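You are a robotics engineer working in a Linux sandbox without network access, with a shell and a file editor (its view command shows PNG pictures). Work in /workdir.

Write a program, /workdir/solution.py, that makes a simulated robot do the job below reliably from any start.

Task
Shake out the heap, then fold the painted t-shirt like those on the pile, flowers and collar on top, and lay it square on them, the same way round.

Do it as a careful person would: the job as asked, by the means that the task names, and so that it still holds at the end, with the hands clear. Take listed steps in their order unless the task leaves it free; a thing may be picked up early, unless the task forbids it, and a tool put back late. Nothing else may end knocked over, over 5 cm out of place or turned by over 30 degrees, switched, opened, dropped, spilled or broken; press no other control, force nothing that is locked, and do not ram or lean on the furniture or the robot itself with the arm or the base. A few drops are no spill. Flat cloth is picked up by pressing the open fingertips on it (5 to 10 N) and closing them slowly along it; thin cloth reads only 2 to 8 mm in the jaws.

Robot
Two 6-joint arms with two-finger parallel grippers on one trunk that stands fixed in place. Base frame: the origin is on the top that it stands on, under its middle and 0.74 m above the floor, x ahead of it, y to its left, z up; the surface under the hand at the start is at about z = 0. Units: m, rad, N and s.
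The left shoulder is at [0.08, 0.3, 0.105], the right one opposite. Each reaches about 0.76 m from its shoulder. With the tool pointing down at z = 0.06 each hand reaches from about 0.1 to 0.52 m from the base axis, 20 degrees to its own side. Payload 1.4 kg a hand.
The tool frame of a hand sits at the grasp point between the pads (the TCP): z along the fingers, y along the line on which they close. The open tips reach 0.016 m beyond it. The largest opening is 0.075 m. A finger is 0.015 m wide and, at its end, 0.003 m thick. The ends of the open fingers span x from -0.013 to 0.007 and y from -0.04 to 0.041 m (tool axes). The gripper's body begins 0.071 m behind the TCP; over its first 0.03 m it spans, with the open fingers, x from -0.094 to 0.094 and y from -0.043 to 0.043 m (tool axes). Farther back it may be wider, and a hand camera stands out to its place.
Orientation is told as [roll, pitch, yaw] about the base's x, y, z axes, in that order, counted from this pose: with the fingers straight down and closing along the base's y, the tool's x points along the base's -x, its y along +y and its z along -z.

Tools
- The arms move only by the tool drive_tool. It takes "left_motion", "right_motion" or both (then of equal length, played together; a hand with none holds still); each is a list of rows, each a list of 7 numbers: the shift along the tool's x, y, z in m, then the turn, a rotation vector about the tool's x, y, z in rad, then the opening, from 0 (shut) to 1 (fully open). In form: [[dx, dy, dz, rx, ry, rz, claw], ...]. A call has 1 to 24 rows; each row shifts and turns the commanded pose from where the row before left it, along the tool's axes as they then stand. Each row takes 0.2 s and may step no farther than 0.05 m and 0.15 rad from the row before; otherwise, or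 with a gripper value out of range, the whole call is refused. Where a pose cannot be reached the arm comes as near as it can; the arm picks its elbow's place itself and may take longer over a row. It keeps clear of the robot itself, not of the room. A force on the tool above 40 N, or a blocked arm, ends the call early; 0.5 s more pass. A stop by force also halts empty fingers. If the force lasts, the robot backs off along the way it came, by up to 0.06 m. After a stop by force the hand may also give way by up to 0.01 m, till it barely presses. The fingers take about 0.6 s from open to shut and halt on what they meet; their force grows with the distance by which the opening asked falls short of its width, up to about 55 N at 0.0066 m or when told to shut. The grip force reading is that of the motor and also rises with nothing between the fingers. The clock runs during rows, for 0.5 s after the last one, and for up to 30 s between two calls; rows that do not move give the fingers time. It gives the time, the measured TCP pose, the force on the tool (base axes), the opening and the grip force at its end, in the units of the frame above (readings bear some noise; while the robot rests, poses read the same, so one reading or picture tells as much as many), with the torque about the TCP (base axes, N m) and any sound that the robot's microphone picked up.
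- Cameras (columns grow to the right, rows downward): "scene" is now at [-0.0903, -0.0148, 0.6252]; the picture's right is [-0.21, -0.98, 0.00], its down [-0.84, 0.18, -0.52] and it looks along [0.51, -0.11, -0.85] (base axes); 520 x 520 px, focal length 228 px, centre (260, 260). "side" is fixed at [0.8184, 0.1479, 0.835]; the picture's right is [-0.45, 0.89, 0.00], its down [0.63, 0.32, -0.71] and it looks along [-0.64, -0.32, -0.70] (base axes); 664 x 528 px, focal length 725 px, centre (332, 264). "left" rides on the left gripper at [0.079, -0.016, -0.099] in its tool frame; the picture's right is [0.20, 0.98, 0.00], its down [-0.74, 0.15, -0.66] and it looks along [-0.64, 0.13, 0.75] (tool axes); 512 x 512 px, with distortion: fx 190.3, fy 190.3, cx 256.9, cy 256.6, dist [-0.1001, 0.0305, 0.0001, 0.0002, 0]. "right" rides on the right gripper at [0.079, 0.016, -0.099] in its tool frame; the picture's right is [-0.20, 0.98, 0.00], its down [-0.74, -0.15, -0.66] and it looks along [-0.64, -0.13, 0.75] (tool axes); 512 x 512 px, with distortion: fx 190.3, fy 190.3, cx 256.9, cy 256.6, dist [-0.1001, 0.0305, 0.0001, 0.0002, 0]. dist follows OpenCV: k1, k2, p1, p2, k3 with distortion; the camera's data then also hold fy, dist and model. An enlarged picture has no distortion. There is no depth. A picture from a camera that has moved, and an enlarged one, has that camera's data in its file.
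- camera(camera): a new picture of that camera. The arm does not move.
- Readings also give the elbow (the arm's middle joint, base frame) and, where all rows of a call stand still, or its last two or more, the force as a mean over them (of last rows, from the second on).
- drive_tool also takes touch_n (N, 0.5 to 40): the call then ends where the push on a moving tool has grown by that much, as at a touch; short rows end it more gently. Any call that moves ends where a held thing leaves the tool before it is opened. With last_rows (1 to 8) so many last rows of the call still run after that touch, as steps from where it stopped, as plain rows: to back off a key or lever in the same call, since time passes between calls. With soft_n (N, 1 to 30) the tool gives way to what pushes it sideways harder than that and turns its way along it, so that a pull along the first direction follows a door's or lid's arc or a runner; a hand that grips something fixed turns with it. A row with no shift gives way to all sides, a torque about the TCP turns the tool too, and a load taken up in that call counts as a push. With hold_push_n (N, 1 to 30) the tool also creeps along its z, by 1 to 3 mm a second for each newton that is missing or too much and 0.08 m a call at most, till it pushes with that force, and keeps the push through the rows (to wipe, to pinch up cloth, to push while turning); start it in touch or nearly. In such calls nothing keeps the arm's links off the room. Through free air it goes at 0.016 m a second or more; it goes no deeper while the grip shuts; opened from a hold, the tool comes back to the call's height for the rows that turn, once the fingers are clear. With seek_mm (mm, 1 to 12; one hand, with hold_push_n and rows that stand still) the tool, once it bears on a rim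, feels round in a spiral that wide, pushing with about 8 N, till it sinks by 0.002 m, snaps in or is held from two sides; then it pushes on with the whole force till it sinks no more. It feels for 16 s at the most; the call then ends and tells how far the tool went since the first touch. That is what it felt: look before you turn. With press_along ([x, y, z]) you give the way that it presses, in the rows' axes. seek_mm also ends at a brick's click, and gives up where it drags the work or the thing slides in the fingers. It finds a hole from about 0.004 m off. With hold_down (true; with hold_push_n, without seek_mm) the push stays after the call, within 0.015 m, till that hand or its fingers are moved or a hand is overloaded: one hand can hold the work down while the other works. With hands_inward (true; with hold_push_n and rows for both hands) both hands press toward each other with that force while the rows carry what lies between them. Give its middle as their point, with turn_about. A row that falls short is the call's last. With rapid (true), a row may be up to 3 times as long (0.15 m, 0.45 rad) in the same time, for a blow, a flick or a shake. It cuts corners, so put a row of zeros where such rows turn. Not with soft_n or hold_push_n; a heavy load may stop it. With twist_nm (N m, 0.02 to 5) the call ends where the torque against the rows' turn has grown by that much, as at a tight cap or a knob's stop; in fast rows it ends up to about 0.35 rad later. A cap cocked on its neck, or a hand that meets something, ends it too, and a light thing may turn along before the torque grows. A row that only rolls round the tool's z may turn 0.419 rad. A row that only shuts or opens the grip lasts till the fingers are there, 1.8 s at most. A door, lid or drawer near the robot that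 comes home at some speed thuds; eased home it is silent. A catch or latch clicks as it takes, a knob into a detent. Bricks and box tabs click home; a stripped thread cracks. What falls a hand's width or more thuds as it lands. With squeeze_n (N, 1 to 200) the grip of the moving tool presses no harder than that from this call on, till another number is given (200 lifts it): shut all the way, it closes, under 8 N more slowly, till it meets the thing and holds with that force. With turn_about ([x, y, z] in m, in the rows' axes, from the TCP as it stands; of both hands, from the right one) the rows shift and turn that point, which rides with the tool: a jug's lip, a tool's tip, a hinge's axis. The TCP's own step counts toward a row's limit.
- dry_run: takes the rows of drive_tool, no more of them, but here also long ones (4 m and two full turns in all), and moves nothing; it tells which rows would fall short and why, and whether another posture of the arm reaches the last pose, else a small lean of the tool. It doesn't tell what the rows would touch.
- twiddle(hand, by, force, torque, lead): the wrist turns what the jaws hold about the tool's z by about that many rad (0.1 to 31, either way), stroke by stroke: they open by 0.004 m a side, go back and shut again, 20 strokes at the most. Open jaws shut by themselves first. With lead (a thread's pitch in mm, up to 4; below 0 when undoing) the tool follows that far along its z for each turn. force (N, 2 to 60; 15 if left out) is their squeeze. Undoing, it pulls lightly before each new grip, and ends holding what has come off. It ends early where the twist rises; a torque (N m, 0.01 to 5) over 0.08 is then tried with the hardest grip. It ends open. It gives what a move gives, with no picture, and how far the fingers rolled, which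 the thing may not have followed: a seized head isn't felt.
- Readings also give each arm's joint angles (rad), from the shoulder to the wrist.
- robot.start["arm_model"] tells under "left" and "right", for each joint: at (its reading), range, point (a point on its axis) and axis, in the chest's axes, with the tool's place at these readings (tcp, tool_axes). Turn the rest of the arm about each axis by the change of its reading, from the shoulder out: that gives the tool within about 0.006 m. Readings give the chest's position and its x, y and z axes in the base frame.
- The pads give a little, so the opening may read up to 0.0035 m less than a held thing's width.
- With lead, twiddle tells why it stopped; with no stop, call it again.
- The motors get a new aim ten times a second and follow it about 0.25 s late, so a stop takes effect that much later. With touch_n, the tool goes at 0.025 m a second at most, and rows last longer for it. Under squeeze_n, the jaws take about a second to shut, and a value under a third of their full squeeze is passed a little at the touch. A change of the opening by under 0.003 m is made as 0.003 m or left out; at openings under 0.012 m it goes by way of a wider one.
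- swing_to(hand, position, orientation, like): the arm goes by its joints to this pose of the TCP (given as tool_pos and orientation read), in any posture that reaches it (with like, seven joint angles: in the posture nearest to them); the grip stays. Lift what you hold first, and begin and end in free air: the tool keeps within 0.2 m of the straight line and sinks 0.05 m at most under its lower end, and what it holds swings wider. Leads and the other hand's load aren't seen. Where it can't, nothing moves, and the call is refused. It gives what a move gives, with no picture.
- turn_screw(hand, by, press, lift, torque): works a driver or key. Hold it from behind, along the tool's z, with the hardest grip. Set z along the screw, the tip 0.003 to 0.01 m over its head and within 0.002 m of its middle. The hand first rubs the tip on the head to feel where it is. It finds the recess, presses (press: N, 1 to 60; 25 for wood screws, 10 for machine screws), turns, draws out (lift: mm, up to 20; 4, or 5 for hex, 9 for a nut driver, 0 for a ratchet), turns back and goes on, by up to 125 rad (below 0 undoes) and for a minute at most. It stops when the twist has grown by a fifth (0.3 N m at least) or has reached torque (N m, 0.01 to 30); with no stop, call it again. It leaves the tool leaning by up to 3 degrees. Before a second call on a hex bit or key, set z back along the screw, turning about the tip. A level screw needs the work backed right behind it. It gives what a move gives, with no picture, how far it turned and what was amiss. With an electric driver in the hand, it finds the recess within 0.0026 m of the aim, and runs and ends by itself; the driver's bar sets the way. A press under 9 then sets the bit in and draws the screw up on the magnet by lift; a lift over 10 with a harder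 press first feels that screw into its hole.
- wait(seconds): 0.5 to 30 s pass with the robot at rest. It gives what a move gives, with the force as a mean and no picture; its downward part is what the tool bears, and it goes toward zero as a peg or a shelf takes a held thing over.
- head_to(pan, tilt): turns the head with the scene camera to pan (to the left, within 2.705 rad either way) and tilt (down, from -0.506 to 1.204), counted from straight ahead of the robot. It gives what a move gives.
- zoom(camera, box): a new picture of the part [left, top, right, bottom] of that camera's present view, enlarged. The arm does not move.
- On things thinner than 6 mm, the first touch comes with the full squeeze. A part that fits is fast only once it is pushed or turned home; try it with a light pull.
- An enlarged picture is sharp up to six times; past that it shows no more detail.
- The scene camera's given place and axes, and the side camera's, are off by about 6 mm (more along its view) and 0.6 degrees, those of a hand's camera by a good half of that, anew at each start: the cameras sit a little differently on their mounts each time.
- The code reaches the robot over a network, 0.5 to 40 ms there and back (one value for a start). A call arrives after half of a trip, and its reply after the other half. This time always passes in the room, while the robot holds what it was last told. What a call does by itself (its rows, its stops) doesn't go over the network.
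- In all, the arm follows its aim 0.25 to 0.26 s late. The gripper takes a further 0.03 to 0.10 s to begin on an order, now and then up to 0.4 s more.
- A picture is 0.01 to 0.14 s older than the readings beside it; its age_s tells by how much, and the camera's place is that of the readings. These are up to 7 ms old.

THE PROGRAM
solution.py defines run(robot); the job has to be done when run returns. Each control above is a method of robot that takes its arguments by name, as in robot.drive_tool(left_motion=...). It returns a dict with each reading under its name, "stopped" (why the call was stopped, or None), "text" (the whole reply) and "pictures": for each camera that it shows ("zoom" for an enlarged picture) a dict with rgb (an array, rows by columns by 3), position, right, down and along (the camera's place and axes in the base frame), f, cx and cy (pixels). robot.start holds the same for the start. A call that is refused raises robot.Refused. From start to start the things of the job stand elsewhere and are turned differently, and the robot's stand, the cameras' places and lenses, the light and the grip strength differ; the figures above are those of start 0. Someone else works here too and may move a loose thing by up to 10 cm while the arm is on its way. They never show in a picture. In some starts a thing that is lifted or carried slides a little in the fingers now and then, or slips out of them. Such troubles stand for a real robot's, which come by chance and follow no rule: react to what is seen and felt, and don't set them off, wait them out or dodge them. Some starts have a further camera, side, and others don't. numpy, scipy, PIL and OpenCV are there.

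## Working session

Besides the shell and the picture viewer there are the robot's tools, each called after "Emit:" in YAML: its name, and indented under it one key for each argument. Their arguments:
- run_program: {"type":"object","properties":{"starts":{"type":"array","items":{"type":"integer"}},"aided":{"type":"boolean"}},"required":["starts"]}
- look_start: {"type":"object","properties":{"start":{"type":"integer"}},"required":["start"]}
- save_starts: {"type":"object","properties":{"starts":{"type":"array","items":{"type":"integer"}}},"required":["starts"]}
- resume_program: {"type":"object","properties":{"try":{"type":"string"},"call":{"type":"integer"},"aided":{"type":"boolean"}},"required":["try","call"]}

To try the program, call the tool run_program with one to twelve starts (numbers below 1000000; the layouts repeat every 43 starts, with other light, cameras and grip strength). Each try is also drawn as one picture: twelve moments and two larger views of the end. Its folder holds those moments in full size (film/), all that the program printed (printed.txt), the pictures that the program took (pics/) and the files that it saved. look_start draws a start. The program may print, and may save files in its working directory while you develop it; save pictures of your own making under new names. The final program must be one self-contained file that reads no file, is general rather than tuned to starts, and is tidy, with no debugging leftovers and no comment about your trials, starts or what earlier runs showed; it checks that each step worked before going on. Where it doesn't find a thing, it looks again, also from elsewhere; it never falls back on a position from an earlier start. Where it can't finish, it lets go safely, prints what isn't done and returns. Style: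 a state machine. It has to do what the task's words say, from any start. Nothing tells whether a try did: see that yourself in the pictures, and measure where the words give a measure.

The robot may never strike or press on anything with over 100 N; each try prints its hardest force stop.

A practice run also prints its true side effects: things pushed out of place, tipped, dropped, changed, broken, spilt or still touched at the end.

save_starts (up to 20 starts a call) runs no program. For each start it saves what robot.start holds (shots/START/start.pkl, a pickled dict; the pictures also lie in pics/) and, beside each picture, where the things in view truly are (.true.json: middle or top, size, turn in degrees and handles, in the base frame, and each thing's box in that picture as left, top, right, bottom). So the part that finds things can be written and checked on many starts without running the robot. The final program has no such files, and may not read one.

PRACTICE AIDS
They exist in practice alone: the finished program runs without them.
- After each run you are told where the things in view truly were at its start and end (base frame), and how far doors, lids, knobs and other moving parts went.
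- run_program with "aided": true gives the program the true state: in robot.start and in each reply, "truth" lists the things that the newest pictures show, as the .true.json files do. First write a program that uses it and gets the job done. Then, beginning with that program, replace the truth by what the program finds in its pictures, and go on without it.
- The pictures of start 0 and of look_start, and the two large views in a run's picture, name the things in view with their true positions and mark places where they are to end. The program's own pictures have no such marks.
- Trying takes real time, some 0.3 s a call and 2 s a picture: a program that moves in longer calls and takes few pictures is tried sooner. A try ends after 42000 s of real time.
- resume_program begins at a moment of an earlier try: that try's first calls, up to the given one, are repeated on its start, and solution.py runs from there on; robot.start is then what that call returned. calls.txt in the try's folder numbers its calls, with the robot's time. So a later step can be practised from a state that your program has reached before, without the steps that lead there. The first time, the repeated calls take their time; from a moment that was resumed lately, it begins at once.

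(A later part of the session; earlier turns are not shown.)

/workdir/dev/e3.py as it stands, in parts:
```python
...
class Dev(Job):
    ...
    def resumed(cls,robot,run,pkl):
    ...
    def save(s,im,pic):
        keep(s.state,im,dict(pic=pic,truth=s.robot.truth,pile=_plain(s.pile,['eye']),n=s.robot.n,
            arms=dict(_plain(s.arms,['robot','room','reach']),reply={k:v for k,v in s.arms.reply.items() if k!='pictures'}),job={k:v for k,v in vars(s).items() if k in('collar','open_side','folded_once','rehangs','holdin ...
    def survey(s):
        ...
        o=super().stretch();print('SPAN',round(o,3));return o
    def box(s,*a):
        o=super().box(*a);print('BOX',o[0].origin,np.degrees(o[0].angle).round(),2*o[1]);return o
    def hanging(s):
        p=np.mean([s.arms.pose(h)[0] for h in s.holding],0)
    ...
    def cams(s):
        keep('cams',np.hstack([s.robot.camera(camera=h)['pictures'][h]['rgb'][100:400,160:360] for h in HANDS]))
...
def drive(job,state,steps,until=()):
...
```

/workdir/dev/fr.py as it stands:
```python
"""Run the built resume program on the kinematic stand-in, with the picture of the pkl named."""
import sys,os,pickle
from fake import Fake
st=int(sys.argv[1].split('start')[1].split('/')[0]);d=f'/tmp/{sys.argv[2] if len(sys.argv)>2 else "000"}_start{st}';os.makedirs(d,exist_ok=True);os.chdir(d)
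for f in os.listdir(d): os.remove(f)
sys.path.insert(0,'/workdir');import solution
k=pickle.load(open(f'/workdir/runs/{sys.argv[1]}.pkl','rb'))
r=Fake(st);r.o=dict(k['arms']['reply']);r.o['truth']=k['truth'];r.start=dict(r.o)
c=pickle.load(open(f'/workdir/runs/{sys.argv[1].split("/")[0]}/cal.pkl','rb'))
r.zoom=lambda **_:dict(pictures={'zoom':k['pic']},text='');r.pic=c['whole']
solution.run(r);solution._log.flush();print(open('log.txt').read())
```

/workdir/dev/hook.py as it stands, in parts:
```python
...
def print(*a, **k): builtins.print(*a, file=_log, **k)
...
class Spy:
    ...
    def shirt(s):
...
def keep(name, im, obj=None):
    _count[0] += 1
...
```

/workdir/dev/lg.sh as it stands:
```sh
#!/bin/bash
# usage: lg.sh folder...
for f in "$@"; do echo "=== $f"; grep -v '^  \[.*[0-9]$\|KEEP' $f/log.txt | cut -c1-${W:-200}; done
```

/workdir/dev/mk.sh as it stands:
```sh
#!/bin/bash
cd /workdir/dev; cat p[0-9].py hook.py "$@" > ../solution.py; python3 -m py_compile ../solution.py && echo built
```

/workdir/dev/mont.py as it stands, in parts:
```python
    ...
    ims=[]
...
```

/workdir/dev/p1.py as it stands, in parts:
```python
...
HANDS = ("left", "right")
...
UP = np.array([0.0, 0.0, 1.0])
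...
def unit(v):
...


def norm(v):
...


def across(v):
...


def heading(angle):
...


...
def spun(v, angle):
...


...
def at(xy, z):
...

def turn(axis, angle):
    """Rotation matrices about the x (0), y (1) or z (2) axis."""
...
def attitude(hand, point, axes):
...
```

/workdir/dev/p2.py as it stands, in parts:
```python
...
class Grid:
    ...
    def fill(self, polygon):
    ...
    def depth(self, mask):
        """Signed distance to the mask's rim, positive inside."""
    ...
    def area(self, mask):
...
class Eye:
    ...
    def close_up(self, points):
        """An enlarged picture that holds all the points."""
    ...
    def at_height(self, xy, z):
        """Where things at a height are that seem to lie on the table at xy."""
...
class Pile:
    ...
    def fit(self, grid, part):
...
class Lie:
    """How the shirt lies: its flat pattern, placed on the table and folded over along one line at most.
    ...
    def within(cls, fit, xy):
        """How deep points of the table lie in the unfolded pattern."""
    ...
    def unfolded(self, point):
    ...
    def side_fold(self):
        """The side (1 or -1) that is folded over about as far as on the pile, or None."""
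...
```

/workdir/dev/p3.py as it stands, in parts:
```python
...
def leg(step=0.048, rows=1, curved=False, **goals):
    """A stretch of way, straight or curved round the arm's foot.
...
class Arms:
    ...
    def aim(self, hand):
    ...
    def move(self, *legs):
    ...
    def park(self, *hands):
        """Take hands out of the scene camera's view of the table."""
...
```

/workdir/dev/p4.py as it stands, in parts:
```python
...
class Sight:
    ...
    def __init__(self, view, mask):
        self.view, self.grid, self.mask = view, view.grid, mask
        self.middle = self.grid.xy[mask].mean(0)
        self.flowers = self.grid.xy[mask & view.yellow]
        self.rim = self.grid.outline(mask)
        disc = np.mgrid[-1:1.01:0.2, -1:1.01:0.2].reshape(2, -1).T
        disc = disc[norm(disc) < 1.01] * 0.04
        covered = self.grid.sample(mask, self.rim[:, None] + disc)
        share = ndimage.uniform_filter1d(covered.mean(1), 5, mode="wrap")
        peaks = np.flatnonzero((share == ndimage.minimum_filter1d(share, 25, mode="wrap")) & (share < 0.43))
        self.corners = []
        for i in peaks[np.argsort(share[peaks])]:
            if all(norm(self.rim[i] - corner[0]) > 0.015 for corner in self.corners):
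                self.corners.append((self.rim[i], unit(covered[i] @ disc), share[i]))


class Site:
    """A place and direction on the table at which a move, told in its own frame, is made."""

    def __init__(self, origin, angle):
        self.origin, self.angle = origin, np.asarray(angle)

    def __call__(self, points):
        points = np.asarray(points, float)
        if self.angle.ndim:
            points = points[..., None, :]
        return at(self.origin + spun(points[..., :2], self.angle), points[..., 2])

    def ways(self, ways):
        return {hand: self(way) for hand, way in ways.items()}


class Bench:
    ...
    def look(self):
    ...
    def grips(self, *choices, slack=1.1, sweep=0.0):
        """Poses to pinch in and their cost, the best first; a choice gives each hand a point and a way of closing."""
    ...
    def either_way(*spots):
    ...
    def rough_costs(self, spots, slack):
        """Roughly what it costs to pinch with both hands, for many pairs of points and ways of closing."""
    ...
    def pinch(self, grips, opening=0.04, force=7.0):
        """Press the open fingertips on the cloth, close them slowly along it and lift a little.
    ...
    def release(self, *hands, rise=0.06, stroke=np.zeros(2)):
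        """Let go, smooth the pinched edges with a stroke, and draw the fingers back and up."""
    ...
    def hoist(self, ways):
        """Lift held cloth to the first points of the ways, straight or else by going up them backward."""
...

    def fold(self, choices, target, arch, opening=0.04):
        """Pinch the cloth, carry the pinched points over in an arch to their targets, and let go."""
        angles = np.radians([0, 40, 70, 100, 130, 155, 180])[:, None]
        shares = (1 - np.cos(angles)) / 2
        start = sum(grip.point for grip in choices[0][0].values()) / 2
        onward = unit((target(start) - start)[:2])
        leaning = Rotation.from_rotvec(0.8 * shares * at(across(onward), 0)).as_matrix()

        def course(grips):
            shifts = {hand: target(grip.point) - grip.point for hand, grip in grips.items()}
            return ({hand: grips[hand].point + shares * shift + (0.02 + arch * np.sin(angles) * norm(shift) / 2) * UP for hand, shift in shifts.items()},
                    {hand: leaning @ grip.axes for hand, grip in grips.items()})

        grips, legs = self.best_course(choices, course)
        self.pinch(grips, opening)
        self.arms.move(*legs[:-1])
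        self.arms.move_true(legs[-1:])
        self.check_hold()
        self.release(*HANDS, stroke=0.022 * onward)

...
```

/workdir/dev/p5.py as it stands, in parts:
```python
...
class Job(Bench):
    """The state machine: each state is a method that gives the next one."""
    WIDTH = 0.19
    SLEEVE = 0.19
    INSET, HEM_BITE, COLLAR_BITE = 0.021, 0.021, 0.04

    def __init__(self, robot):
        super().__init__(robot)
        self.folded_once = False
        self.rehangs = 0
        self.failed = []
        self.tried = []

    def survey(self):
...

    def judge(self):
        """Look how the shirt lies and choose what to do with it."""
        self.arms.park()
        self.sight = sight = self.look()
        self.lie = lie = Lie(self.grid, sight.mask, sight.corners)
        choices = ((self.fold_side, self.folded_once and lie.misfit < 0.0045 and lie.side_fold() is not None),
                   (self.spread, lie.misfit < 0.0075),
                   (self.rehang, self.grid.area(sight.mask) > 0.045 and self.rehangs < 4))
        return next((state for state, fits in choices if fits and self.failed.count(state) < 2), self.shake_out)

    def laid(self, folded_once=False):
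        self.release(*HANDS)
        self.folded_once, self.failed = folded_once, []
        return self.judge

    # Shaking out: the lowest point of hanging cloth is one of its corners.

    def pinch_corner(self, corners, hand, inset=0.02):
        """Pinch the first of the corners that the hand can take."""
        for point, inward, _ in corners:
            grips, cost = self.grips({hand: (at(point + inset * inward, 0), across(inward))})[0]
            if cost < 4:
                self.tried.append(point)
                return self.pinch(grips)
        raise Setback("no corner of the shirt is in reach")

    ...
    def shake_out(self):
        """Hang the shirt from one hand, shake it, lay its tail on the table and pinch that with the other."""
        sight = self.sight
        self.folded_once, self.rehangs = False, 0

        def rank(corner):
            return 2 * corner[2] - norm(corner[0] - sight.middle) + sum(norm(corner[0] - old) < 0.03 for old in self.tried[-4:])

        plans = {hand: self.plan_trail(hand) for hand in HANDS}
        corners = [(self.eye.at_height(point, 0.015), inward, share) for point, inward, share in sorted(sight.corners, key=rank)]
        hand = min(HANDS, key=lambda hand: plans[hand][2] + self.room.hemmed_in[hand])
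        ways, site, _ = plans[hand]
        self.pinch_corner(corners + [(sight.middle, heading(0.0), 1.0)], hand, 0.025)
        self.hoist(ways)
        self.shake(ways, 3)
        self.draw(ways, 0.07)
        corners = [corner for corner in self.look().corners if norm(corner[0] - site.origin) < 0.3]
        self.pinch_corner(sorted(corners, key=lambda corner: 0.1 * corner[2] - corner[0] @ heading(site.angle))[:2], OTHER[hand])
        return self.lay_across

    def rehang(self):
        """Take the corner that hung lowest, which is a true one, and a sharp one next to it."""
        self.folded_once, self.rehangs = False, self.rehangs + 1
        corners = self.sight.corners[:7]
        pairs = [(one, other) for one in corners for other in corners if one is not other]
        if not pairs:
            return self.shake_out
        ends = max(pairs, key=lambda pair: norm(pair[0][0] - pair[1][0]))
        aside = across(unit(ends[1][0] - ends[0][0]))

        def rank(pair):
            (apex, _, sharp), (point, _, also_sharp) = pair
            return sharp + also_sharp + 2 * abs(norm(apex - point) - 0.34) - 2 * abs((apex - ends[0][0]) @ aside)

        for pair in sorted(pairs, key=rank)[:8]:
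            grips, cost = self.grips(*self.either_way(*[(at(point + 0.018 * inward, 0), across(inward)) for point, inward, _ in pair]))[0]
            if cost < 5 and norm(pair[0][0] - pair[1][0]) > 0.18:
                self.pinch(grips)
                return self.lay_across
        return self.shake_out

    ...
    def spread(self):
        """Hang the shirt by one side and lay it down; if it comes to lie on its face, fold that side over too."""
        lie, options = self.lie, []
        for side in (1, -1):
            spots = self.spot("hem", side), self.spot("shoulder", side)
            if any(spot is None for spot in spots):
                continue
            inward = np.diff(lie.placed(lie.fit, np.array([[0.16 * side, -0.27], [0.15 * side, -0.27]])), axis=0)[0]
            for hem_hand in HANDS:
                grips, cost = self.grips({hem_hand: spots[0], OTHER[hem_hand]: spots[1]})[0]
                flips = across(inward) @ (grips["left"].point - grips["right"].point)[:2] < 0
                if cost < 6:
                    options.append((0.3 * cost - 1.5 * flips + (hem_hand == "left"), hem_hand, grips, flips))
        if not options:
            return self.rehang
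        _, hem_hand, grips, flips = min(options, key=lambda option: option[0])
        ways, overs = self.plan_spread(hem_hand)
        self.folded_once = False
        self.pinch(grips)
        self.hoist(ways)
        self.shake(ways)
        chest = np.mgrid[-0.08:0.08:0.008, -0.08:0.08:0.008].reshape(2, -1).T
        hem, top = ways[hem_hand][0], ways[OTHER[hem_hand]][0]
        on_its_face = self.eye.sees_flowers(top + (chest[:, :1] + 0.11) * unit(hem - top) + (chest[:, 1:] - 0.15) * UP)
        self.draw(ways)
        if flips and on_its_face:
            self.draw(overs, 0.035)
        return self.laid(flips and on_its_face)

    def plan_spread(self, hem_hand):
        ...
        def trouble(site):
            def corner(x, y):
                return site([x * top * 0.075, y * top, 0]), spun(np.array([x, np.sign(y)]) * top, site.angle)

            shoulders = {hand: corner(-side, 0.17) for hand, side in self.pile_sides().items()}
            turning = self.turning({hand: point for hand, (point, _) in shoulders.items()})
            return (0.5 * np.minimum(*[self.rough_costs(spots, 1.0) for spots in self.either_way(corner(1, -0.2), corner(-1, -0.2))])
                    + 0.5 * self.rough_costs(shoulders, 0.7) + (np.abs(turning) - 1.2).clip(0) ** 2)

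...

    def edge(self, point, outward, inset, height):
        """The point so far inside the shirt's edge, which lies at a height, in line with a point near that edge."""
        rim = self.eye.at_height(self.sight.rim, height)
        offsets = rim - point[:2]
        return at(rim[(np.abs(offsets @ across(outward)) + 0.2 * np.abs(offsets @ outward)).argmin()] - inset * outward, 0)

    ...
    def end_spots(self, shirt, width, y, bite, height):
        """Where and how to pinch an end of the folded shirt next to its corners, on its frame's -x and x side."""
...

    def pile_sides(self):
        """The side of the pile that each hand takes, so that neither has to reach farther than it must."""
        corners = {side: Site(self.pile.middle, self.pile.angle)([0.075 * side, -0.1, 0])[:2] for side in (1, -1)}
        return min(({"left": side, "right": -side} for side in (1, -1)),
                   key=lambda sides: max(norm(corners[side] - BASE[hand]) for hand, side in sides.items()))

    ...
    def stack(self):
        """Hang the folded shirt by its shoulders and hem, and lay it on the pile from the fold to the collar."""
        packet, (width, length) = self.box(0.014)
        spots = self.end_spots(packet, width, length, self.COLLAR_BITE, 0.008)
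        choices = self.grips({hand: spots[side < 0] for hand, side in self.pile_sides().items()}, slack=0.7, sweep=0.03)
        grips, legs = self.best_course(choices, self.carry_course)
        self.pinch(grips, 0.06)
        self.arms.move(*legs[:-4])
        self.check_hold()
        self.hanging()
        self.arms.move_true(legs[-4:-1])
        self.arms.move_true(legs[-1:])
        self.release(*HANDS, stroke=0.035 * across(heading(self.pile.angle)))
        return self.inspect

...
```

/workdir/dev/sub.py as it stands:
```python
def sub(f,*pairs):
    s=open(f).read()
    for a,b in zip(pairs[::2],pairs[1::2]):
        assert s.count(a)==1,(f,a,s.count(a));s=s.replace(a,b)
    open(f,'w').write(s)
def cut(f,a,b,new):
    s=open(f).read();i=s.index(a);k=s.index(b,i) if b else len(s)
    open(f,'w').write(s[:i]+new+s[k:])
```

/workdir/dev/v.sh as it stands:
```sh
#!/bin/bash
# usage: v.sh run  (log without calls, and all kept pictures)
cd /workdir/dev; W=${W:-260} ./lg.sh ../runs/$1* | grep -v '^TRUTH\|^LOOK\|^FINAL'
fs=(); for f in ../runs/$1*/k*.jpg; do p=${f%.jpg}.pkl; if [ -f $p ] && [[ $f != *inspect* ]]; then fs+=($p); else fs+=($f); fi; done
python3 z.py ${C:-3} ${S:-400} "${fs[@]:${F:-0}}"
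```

```bash
cd /workdir/dev; python3 - <<'E'
from sub import *
sub('p4.py','''                self.corners.append((self.rim[i], unit(covered[i] @ disc), share[i]))
''','''                self.corners.append((self.rim[i], unit(covered[i] @ disc), share[i]))


class Box:
    """The rectangle round a folded shirt: its frame, whose y points to the collar, its half sizes, and how well the shirt fills it."""

    def __init__(self, rim, collar):
        degrees = cv2.minAreaRect(rim.astype(np.float32))[2]
        angle = max(np.radians(degrees + np.arange(4) * 90), key=lambda angle: across(heading(angle)) @ collar)
        own = spun(rim, -angle)
        low, high = np.percentile(own, [4, 96], axis=0)
        self.frame, self.collar = Site(spun((low + high) / 2, angle), angle), across(heading(angle))
        self.width, self.length = (high - low) / 2
        self.fill = cv2.contourArea(own.astype(np.float32)) / np.prod(high - low)

    def fits(self, shortest, longest):
        return 0.165 < 2 * self.width < 0.215 and shortest < 2 * self.length < longest and self.fill > 0.85
''')
sub('p5.py','''    INSET, HEM_BITE, COLLAR_BITE = 0.021, 0.021, 0.04
''','''    INSET, COLLAR_BITE = 0.021, 0.04
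''','''        self.folded_once = False
        self.rehangs = 0
''','''        self.folds, self.collar = 0, None
        self.rehangs = 0
''','self.folded_once, self.rehangs = False, 0','self.folds = self.rehangs = 0','self.folded_once, self.rehangs = False, self.rehangs + 1','self.folds, self.rehangs = 0, self.rehangs + 1',
'''        self.folded_once = False
        self.pinch(grips)
        self.hoist(ways)''','''        self.folds = 0
        self.pinch(grips)
        self.hoist(ways)''','return self.laid(flips and on_its_face)','return self.laid(int(flips and on_its_face))')
cut('p5.py','    def judge(self):','    # Shaking out','''    def judge(self):
        """Look how the shirt lies and choose what to do with it; the last fold begun may or may not have been made."""
        self.arms.park()
        self.sight = sight = self.look()
        self.lie = lie = Lie(self.grid, sight.mask, sight.corners)
        if self.folds >= 2:
            self.box = Box(self.eye.at_height(sight.rim, 0.01), self.collar)
            self.collar = self.box.collar
        choices = ((self.stack, self.folds == 3 and self.box.fits(0.195, 0.25)),
                   (self.fold_half, self.folds >= 2 and self.box.fits(0.39, 0.46)),
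                   (self.fold_side, self.folds in (1, 2) and lie.misfit < 0.0045 and lie.side_fold() is not None),
                   (self.spread, self.folds < 2 and lie.misfit < 0.0075),
                   (self.rehang, self.folds < 2 and self.grid.area(sight.mask) > 0.045 and self.rehangs < 4))
        return next((state for state, fits in choices if fits and self.failed.count(state) < 3), self.shake_out)

    def laid(self, folds=0):
        self.release(*HANDS)
        self.folds, self.failed = folds, []
        return self.judge

''')
cut('p5.py','    def edge(self','    def pile_sides','''    def within(self, point, height):
        """The nearest place at which both fingertips stand on the shirt, whose edge lies at a height."""
        places = self.grid.xy[self.grid.depth(self.grid.fill(self.eye.at_height(self.sight.rim, height))) >= self.INSET]
        return at(places[norm(places - point[:2]).argmin()], 0)

    def fold_side(self):
        """Fold the second side over, by its hem and its sleeve."""
        lie = self.lie
        side, outward = -lie.side_fold(), -heading(lie.fit[3])
        shirt, self.collar = Site(lie.fit[:2], lie.fit[2]), side * across(outward)
        line = 0.75 * self.WIDTH + (outward @ lie.unfolded(np.array([0.0, -0.1])) - lie.fit[4]) / 2
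        hem, sleeve = (self.within(shirt([x * side, y, 0]), 0.003) for x, y in ((0.18, -0.44), (self.SLEEVE + 0.01, -0.045)))

        def target(point):
            return point + at(2 * (line - point[:2] @ outward) * outward + 0.02 * ((2 * point - hem - sleeve)[:2] @ self.collar) * self.collar, 0)

        self.folds = 2
        self.fold(self.grips(*self.either_way((hem, outward), (sleeve, outward)), slack=0.9), target, 0.8)
        return self.judge

    def corner_spots(self, beside, y, height):
        """Where and how to pinch the folded shirt's sides near an end, on its frame's -x and x side."""
        frame = self.box.frame
        return [(self.within(frame([side * (self.box.width + beside), y, 0]), height), spun(np.array([side, np.sign(y)]), frame.angle))
                for side in (-1, 1)]

    def fold_half(self):
        """Fold the hem up to a little short of the collar."""
        box = self.box

        def target(point):
            return point + at((box.length - self.COLLAR_BITE - (point[:2] - box.frame.origin) @ box.collar) * box.collar, 0.012)

        self.folds = 3
        self.fold(self.grips(*self.either_way(*self.corner_spots(0.0, -box.length, 0.007))), target, 0.7)
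        return self.judge

''')
sub('p5.py','''        packet, (width, length) = self.box(0.014)
        spots = self.end_spots(packet, width, length, self.COLLAR_BITE, 0.008)
''','''        spots = self.corner_spots(0.0, self.box.length - self.COLLAR_BITE, 0.01)
''')
sub('p4.py','def fold(self, choices, target, arch, opening=0.04):','def fold(self, choices, target, arch):','self.pinch(grips, opening)','self.pinch(grips)')
sub('p5.py','self.rough_costs(spots, 1.0)','self.rough_costs(spots, 1.1)')
sub('e3.py',"'folded_once','rehangs'","'folds','rehangs'",'''    def box(s,*a):
        o=super().box(*a);print('BOX',o[0].origin,np.degrees(o[0].angle).round(),2*o[1]);return o
''','''    def judge(s):
        o=super().judge()
        if s.folds>=2: b=s.box;print('BOX',b.frame.origin,np.degrees(b.frame.angle).round(),np.round([2*b.width,2*b.length,b.fill],3))
        return o
''')
E
cat > r.py <<'E'
CAMS=('fold_half','stack')
def run(robot):
    job=Dev.resumed(Spy(robot),'034_start21','k003_judge');job.folds=1
    drive(job,job.judge,9,('shake_out','spread','rehang'))
E
./mk.sh e3.py r.py; python3 fr.py 034_start21/k003_judge | cut -c1-220 | grep 'course\|PINCH\|SETB\|Error\|BOX\|SITE\|STATE' | head -12
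```

```text
built
STATE judge call 135 t 0 wall 2
STATE fold_side call 136 t 0 wall 2
  course 0.3 0.6 0.0 [[0.0, -0.0, 0.7], [0.1, -0.2, -1.1]]
  course 0.4 0.6 0.0 [[0.0, -0.0, 0.7], [0.0, -0.0, 1.7]]
  course 0.6 0.6 0.0 [[0.0, -0.0, -1.7], [0.1, -0.2, -1.1]]
  course 0.6 0.6 0.0 [[0.0, -0.0, -1.7], [0.0, -0.0, 1.7]]
PINCH {'left': (array([0.408, 0.232]), array([ 0. , -0. ,  0.7])), 'right': (array([ 0.482, -0.088]), array([ 0.1 , -0.18, -1.08]))}
STATE judge call 143 t 11.7 wall 4
BOX [0.344 0.049] 17.0 [0.301 0.416 0.838]
STATE fold_side call 145 t 13.2 wall 4
  course 0.3 0.6 0.0 [[0.0, -0.0, 0.7], [0.1, -0.2, -1.1]]
  course 0.4 0.6 0.0 [[0.0, -0.0, 0.7], [0.0, -0.0, 1.7]]
```

Emit:
resume_program:
  try: "034_start21"
  call: 134
  aided: true

```text
start 21: the program ran to its end; ended at 253 s after 23 calls; force stops 0; side effects: none; picture: runs/035_start21/film.png
truly, at the start (base frame, m): painted t-shirt middle [0.194, 0.111, 0.028], its own corners (two of the hem, then the upper outer ends) [[0.147, 0.065, 0.002], [0.237, 0.048, 0.002], [0.276, 0.061, 0.001], [0.1, 0.112, 0.001]], the middle of its top edge [0.26, 0.188, 0.002], 20% lying open; folded blue t-shirt middle [0.613, 0.212, 0.031], turned -176.0 degrees; folded blue t-shirt middle [0.619, 0.207, 0.01], turned -178.0 degrees
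truly, at the end (base frame, m): painted t-shirt middle [0.258, 0.136, 0.018], its own corners (two of the hem, then the upper outer ends) [[0.286, 0.195, 0.06], [0.187, 0.206, 0.01], [0.219, 0.136, 0.005], [0.285, 0.186, 0.021]], the middle of its top edge [0.208, 0.221, 0.002], 23% lying open; folded blue t-shirt middle [0.617, 0.208, 0.031], turned -176.0 degrees; folded blue t-shirt middle [0.623, 0.204, 0.01], turned -179.0 degrees; teal painted ornament middle [0.522, -0.405, 0.59], turned 180.0 degrees; pink painted ornament middle [0.412, -0.405, 0.56], turned -110.0 degrees
```

```bash
cd /workdir/dev; C=4 S=340 ./v.sh 035 | grep -v course; grep FINAL -A1 ../runs/035*/log.txt; grep -h 'w 0.00' ../runs/035*/log.txt | cut -c1-200
```

```text
=== ../runs/035_start21
STATE judge call 135 t 0 wall 2
STATE fold_side call 136 t 0 wall 4
PINCH {'left': (array([0.408, 0.232]), array([ 0. , -0. ,  0.7])), 'right': (array([ 0.482, -0.088]), array([ 0.1 , -0.18, -1.07]))}
STATE judge call 143 t 230.0 wall 83
BOX [0.296 0.038] 21.0 [0.19  0.42  0.917]
STATE fold_half call 145 t 231.6 wall 85
PINCH {'left': (array([ 0.426, -0.098]), array([0.38, 0.37, 0.75])), 'right': (array([ 0.306, -0.162]), array([-0.09, -0.3 ,  1.27]))}
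STATE judge call 156 t 249.9 wall 192
BOX [0.27  0.153] 26.0 [0.203 0.191 0.885]
  [139 drive_tool wall 22 dt 2.3 t 223.9] L [0.4042, 0.2239, 0.0164] F[0.0, 0.4, 7.3] w 0.0022 R [0.4774, -0.0954, 0.02] F[-4.5, -1.8, 8.2] w 0.0026
  [140 drive_tool wall 10 dt 1.2 t 225.1] L [0.4053, 0.2248, 0.0395] F[-1.9, -0.1, -1.4] w 0.0022 R [0.4813, -0.0951, 0.0385] F[-3.5, -2.2, -1.7] w 0.0026
  [141 drive_tool wall 18 dt 2.4 t 227.5] L [0.2585, 0.1809, 0.0644] F[2.1, 0.8, 1.6] w 0.0022 R [0.4009, -0.127, 0.0476] F[2.3, 1.8, 0.8] w 0.0026
  [142 drive_tool wall 5 dt 0.8 t 228.3] L [0.2491, 0.18, 0.0353] F[1.0, -0.4, 1.6] w 0.0022 R [0.3893, -0.1311, 0.0361] F[2.4, 1.1, 0.1] w 0.0026
  [148 drive_tool wall 22 dt 2.9 t 241.3] L [0.4185, -0.0938, 0.0221] F[-1.7, 2.1, 9.4] w 0.0052 R [0.3047, -0.1729, 0.0161] F[-0.9, -1.3, 12.4] w 0.003
  [149 drive_tool wall 10 dt 1.4 t 242.7] L [0.4197, -0.0944, 0.0412] F[-1.9, 1.6, -0.7] w 0.0033 R [0.3073, -0.1719, 0.0315] F[-0.8, 0.4, 0.7] w 0.003
  [152 drive_tool wall 31 dt 4.2 t 246.9] L [0.3089, 0.2175, 0.0978] F[0.6, -0.7, 0.9] w 0.0033 R [0.2047, 0.1527, 0.0937] F[-2.9, -7.3, -2.2] w 0.003
  [153 drive_tool wall 11 dt 1.2 t 248.1] L [0.3089, 0.2282, 0.0503] F[-0.7, -1.2, 0.3] w 0.0033 R [0.1904, 0.1739, 0.0452] F[2.9, 2.2, 1.7] w 0.003
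```

View /workdir/dev/m.png

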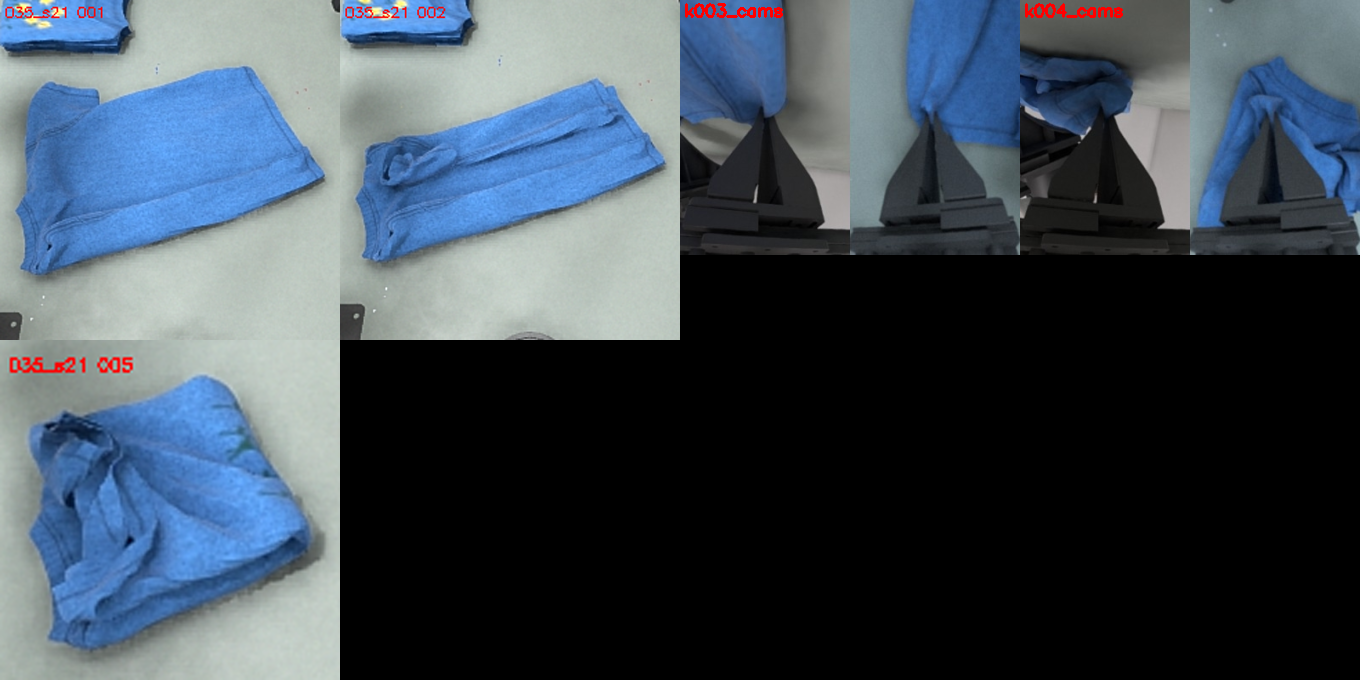

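```bash
cd /workdir/dev; grep KEEP ../runs/035*/log.txt; cat > r.py <<'E'
CAMS=()
class T(Dev):
    def fold_half(self):
        box=self.box
        def target(point):
            return point + at((box.length - 0.03 - (point[:2] - box.frame.origin) @ box.collar) * box.collar, 0.06)
        self.folds=3
        self.fold(self.grips(*self.either_way(*self.corner_spots(0.0, -box.length, 0.007))), target, 0.5)
        return self.judge
    def release(s,*h,**k):
        s.hanging();s.cams()
        s.arms.move(leg(rows=4,**{x:(None,None,0.06) for x in h}));s.holding=set()
        s.hanging()
        s.arms.move(leg(0.03,**{x:(s.arms.aim(x)[0]+0.04*UP,None,None) for x in h}))
    def hanging(s):
        keep('carry',s.eye.close_up([at(s.box.frame.origin+0.1*s.collar,0.03)+[x,y,0] for x in(-.13,.13) for y in(-.13,.13)])['rgb'])
def run(robot):
    job=T.resumed(Spy(robot),'035_start21','k002_judge')
    drive(job,job.judge,3)
E
./mk.sh e3.py r.py; python3 fr.py 035_start21/k002_judge | cut -c1-220 | grep 'course\|PINCH\|SETB\|Error\|BOX\|SITE\|STATE' | head -12
```

```text
KEEP k001_judge 136
KEEP k002_judge 145
KEEP k003_cams 
KEEP k004_cams 
KEEP k005_judge 158
built
STATE judge call 145 t 0 wall 2
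BOX [0.296 0.038] 21.0 [0.19  0.42  0.917]
STATE fold_half call 146 t 0 wall 3
  course 1.5 2.2 0.027 [[0.4, 0.2, 0.4], [0.0, 0.2, -1.7]]
  course 2.3 2.7 0.0 [[0.4, 0.4, 0.7], [-0.1, -0.3, 1.3]]
  course 3.5 5.0 0.0 [[0.6, 0.0, 0.0], [0.0, -0.1, 1.8]]
  course 5.3 3.8 0.0 [[0.7, -0.1, -0.1], [0.2, -0.3, -1.0]]
PINCH {'left': (array([ 0.426, -0.098]), array([0.38, 0.37, 0.75])), 'right': (array([ 0.306, -0.162]), array([-0.09, -0.3 ,  1.27]))}
STATE judge call 158 t 15.4 wall 5
BOX [0.296 0.038] 21.0 [0.19  0.42  0.917]
```

Emit:
resume_program:
  try: "035_start21"
  call: 144
  aided: true

```text
start 21: the program ran to its end; ended at 256 s after 15 calls; force stops 0; side effects: none; picture: runs/036_start21/film.png
truly, at the start (base frame, m): painted t-shirt middle [0.194, 0.111, 0.028], its own corners (two of the hem, then the upper outer ends) [[0.147, 0.065, 0.002], [0.237, 0.048, 0.002], [0.276, 0.061, 0.001], [0.1, 0.112, 0.001]], the middle of its top edge [0.26, 0.188, 0.002], 20% lying open; folded blue t-shirt middle [0.613, 0.212, 0.031], turned -176.0 degrees; folded blue t-shirt middle [0.619, 0.207, 0.01], turned -178.0 degrees
truly, at the end (base frame, m): painted t-shirt middle [0.256, 0.149, 0.018], its own corners (two of the hem, then the upper outer ends) [[0.255, 0.292, 0.003], [0.184, 0.237, 0.002], [0.22, 0.135, 0.005], [0.289, 0.184, 0.024]], the middle of its top edge [0.21, 0.22, 0.002], 25% lying open; folded blue t-shirt middle [0.617, 0.208, 0.031], turned -176.0 degrees; folded blue t-shirt middle [0.623, 0.204, 0.01], turned -179.0 degrees; teal painted ornament middle [0.522, -0.405, 0.59], turned 180.0 degrees; pink painted ornament middle [0.412, -0.405, 0.56], turned -110.0 degrees
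```

```bash
cd /workdir/dev; F=1 C=4 S=340 ./v.sh 036 | grep -v course; grep -h 'w 0.00' ../runs/036*/log.txt | cut -c1-200
```

```text
=== ../runs/036_start21
STATE judge call 145 t 0 wall 2
BOX [0.296 0.038] 21.0 [0.19  0.42  0.916]
STATE fold_half call 146 t 0 wall 4
PINCH {'left': (array([ 0.426, -0.098]), array([0.38, 0.37, 0.75])), 'right': (array([ 0.306, -0.162]), array([-0.09, -0.3 ,  1.27]))}
STATE judge call 158 t 252.8 wall 96
BOX [0.264 0.178] 24.0 [0.207 0.214 0.841]
  [149 drive_tool wall 21 dt 2.4 t 243.0] L [0.4183, -0.0935, 0.022] F[-3.2, 3.9, 7.9] w 0.0052 R [0.3052, -0.1732, 0.0163] F[1.7, -0.7, 13.8] w 0.003
  [150 drive_tool wall 11 dt 1.5 t 244.5] L [0.4213, -0.0948, 0.0434] F[3.6, -2.9, 1.1] w 0.0033 R [0.3059, -0.1719, 0.0314] F[-0.5, -0.3, -1.2] w 0.003
  [151 drive_tool wall 25 dt 4.2 t 248.7] L [0.3069, 0.2269, 0.1305] F[0.9, 0.6, 0.5] w 0.003 R [0.2012, 0.1638, 0.1249] F[2.9, 4.0, 2.0] w 0.003
  [152 drive_tool wall 6 dt 0.9 t 249.6] L [0.3011, 0.2399, 0.0959] F[0.3, -2.0, 0.9] w 0.003 R [0.187, 0.1805, 0.0923] F[-0.5, -1.4, 0.3] w 0.003
```

View /workdir/dev/m.png

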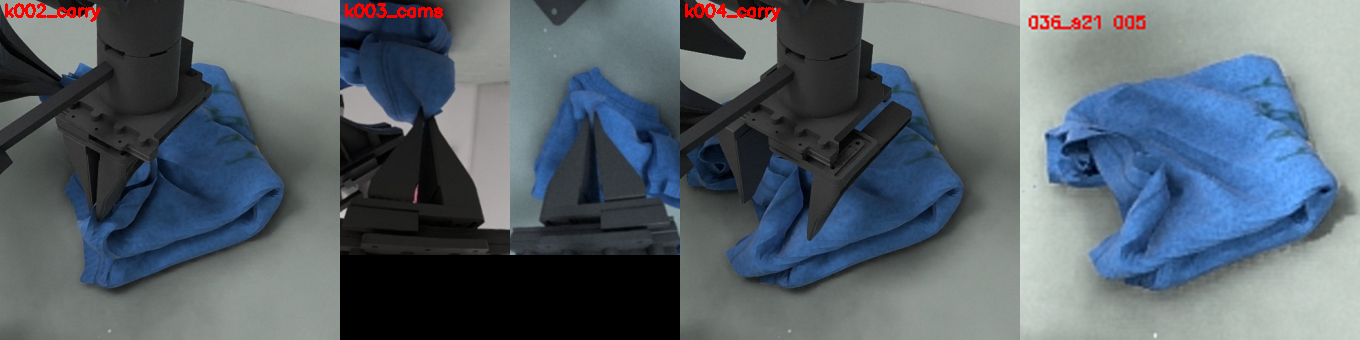

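```bash
cd /workdir/dev; python3 z.py 3 500 ../runs/036*/k002_carry.jpg ../runs/036*/k004_carry.jpg ../runs/036*/k005*.pkl
```

```text
(no output)
```

View /workdir/dev/m.png

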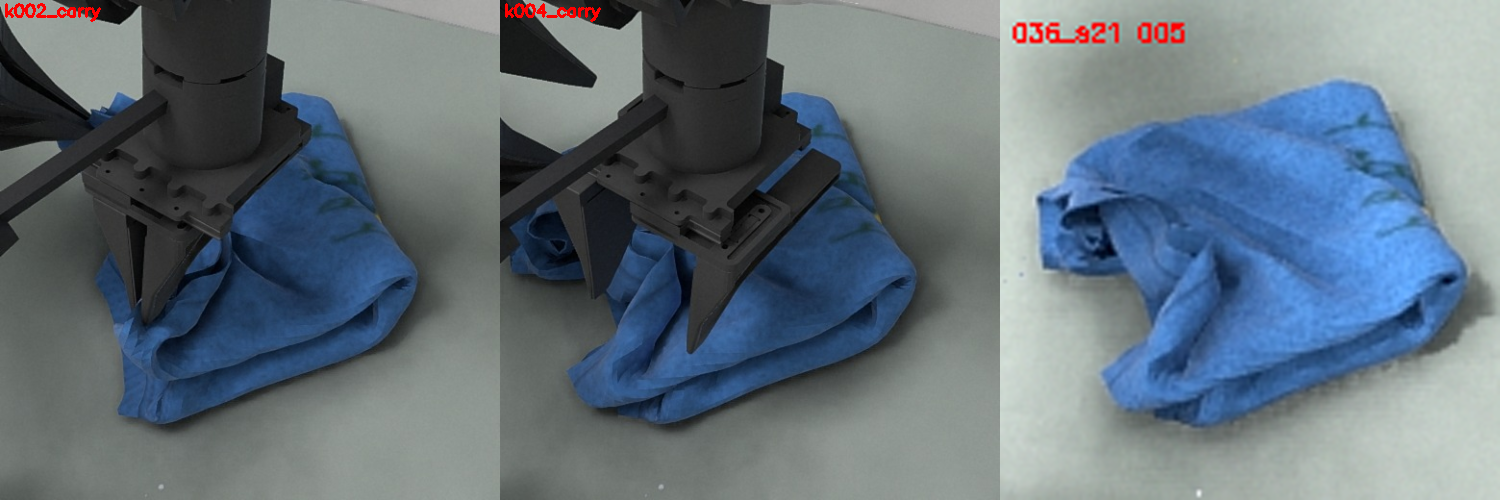

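```bash
cd /workdir/dev; python3 - <<'E'
from sub import *
sub('r.py','''            return point + at((box.length - 0.03 - (point[:2] - box.frame.origin) @ box.collar) * box.collar, 0.06)''','''            x = (point[:2] - box.frame.origin) @ heading(box.frame.angle)
            return box.frame([np.clip(5 * x, -1, 1) * 0 + np.sign(x) * (abs(x) > 0.03) * (box.width + 0.005), box.length - 0.055, 0.04])''')
sub('p4.py','''grips[hand].point + shares * shift + (0.02''','''grips[hand].point + shares * shift + (0.02''')
E
./mk.sh e3.py r.py; python3 fr.py 035_start21/k002_judge | cut -c1-220 | grep 'course\|PINCH\|SETB\|Error\|BOX\|SITE\|STATE' | head -12
```

```text
built
STATE judge call 145 t 0 wall 3
BOX [0.296 0.038] 21.0 [0.19  0.42  0.917]
STATE fold_half call 146 t 0 wall 3
  course 1.5 1.8 0.07 [[0.4, 0.2, 0.4], [0.0, 0.2, -1.7]]
  course 2.3 2.5 0.0 [[0.4, 0.4, 0.7], [-0.1, -0.3, 1.3]]
  course 3.5 4.0 0.0 [[0.6, 0.0, 0.0], [0.0, -0.1, 1.8]]
  course 5.3 3.0 0.0 [[0.7, -0.1, -0.1], [0.2, -0.3, -1.0]]
PINCH {'left': (array([ 0.426, -0.098]), array([0.38, 0.37, 0.75])), 'right': (array([ 0.306, -0.162]), array([-0.09, -0.3 ,  1.27]))}
STATE judge call 158 t 15.2 wall 6
BOX [0.296 0.038] 21.0 [0.19  0.42  0.917]
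```

Emit:
resume_program:
  try: "035_start21"
  call: 144
  aided: true

```text
start 21: the program ran to its end; ended at 257 s after 15 calls; force stops 0; side effects: none; picture: runs/037_start21/film.png
truly, at the start (base frame, m): painted t-shirt middle [0.194, 0.111, 0.028], its own corners (two of the hem, then the upper outer ends) [[0.147, 0.065, 0.002], [0.237, 0.048, 0.002], [0.276, 0.061, 0.001], [0.1, 0.112, 0.001]], the middle of its top edge [0.26, 0.188, 0.002], 20% lying open; folded blue t-shirt middle [0.613, 0.212, 0.031], turned -176.0 degrees; folded blue t-shirt middle [0.619, 0.207, 0.01], turned -178.0 degrees
truly, at the end (base frame, m): painted t-shirt middle [0.264, 0.139, 0.017], its own corners (two of the hem, then the upper outer ends) [[0.305, 0.174, 0.05], [0.167, 0.143, 0.063], [0.218, 0.142, 0.005], [0.279, 0.2, 0.023]], the middle of its top edge [0.195, 0.224, 0.002], 26% lying open; folded blue t-shirt middle [0.617, 0.208, 0.031], turned -176.0 degrees; folded blue t-shirt middle [0.623, 0.204, 0.01], turned -179.0 degrees; teal painted ornament middle [0.522, -0.405, 0.59], turned 180.0 degrees; pink painted ornament middle [0.412, -0.405, 0.56], turned -110.0 degrees
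```

```bash
cd /workdir/dev; F=1 C=4 S=380 ./v.sh 037 | grep -v course; grep -h -A1 'w 0.00' ../runs/037*/log.txt | cut -c1-200
```

```text
=== ../runs/037_start21
STATE judge call 145 t 0 wall 3
BOX [0.297 0.038] 20.0 [0.19  0.42  0.917]
STATE fold_half call 146 t 0 wall 6
PINCH {'left': (array([ 0.426, -0.098]), array([0.37, 0.38, 0.75])), 'right': (array([ 0.306, -0.162]), array([-0.09, -0.3 ,  1.27]))}
STATE judge call 158 t 254.1 wall 157
BOX [0.281 0.165] 31.0 [0.225 0.202 0.833]
  [149 drive_tool wall 24 dt 2.4 t 244.9] L [0.4174, -0.0934, 0.0223] F[-0.5, 1.5, 9.2] w 0.0052 R [0.3045, -0.1736, 0.0161] F[0.5, -1.8, 13.0] w 0.0056
  [lag [ -9.  17. -45.] [  2. -10. -23.] tip [ 0.419 -0.097  0.007] [ 0.302 -0.163  0.004] 0
  [150 drive_tool wall 13 dt 1.3 t 246.2] L [0.4208, -0.0928, 0.0416] F[-8.2, 5.3, -2.3] w 0.0033 R [0.3068, -0.1716, 0.0315] F[0.5, -0.4, -1.3] w 0.0033
  [lag [ 1. -2. -2.] [-6. -3.  5.] tip [ 0.423 -0.096  0.027] [ 0.304 -0.161  0.02 ] 0
  [151 drive_tool wall 37 dt 3.8 t 250.0] L [0.3367, 0.2127, 0.1089] F[-0.6, -0.7, 0.4] w 0.0033 R [0.1751, 0.129, 0.1077] F[1.7, 2.2, 1.1] w 0.003
  [lag [ 1. -0. -4.] [-12.  -1.   2.] tip [0.339 0.203 0.097] [0.168 0.134 0.094] 0
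  [152 drive_tool wall 13 dt 0.9 t 250.9] L [0.3302, 0.2257, 0.0707] F[-0.5, -0.7, 1.8] w 0.0033 R [0.1599, 0.1491, 0.0749] F[-0.5, -6.6, -2.1] w 0.003
  [lag [ 4.  1. -2.] [-16.  -5.   2.] tip [0.333 0.216 0.059] [0.153 0.152 0.06 ] 0
```

View /workdir/dev/m.png

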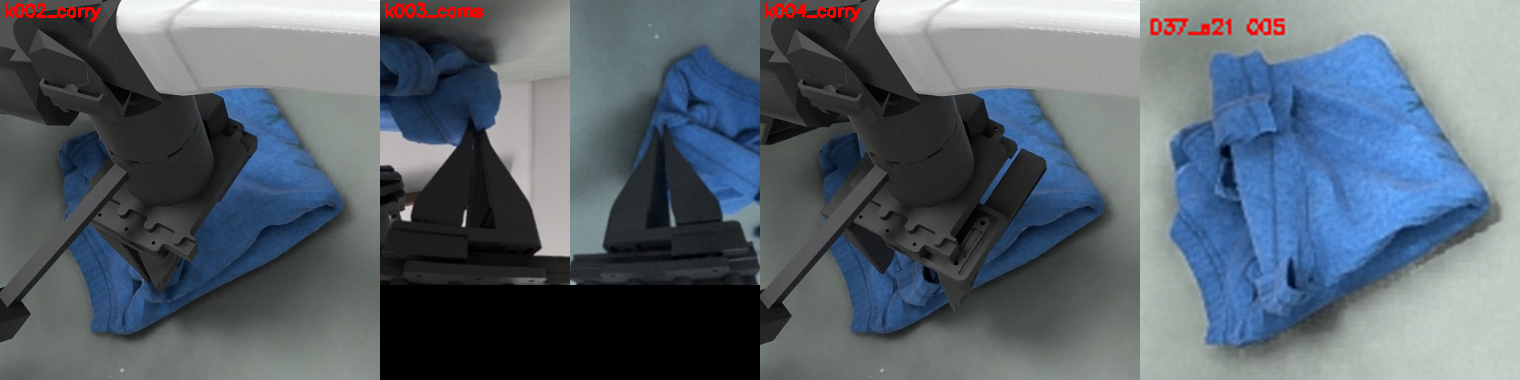

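```bash
cd /workdir/dev; python3 - <<'E'
from sub import *
sub('p4.py','def fold(self, choices, target, arch):','def fold(self, choices, target, arch, twist=0.0):',
'''{hand: leaning @ grip.axes for hand, grip in grips.items()})''','''{hand: leaning @ turn(2, twist * shares[:, 0] ** 0.5 * np.sign((grip.point - start)[:2] @ across(onward))) @ grip.axes
                     for hand, grip in grips.items()})''',
'''        onward = unit((target(start) - start)[:2])
''','''        onward = unit(sum(target(grip.point) - grip.point for grip in choices[0][0].values())[:2])
''')
E
cat > r.py <<'E'
CAMS=()
class T(Dev):
    INSET=0.015
    def fold_half(self):
        box=self.box
        def target(point):
            x = (point[:2] - box.frame.origin) @ heading(box.frame.angle)
            return box.frame([np.sign(x) * (box.width - 0.008), 0.05 - box.length, 0.035])
        self.folds=3
        self.fold(self.grips(*self.either_way(*self.corner_spots(0.0, box.length, 0.01))), target, 0.55, 1.3)
        return self.judge
    def release(s,*h,**k):
        print('ATT',[attitude(x,*s.arms.aim(x)).round(1) for x in h])
        s.hanging();s.cams()
        s.arms.move(leg(rows=4,**{x:(None,None,0.06) for x in h}));s.holding=set()
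        s.arms.move(leg(0.03,**{x:(s.arms.aim(x)[0]+0.04*UP,None,None) for x in h}))
    def hanging(s):
        keep('carry',s.eye.close_up([at(s.box.frame.origin-0.1*s.collar,0.03)+[x,y,0] for x in(-.13,.13) for y in(-.13,.13)])['rgb'])
def run(robot):
    job=T.resumed(Spy(robot),'035_start21','k002_judge')
    drive(job,job.judge,3)
E
./mk.sh e3.py r.py; python3 fr.py 035_start21/k002_judge | cut -c1-220 | grep 'course\|PINCH\|SETB\|Error\|BOX\|SITE\|STATE\|ATT' | head -12
```

```text
built
STATE judge call 145 t 0 wall 2
BOX [0.296 0.038] 21.0 [0.19  0.42  0.917]
STATE fold_half call 146 t 0 wall 3
  course 1.9 6.2 0.019 [[0.1, 0.0, 0.5], [0.5, -0.2, -0.4]]
  course 3.4 4.4 0.092 [[-0.1, -0.1, 1.1], [0.6, -0.3, -0.5]]
SETBACK the hands have no room for the next move
STATE recover call 146 t 0 wall 4
```

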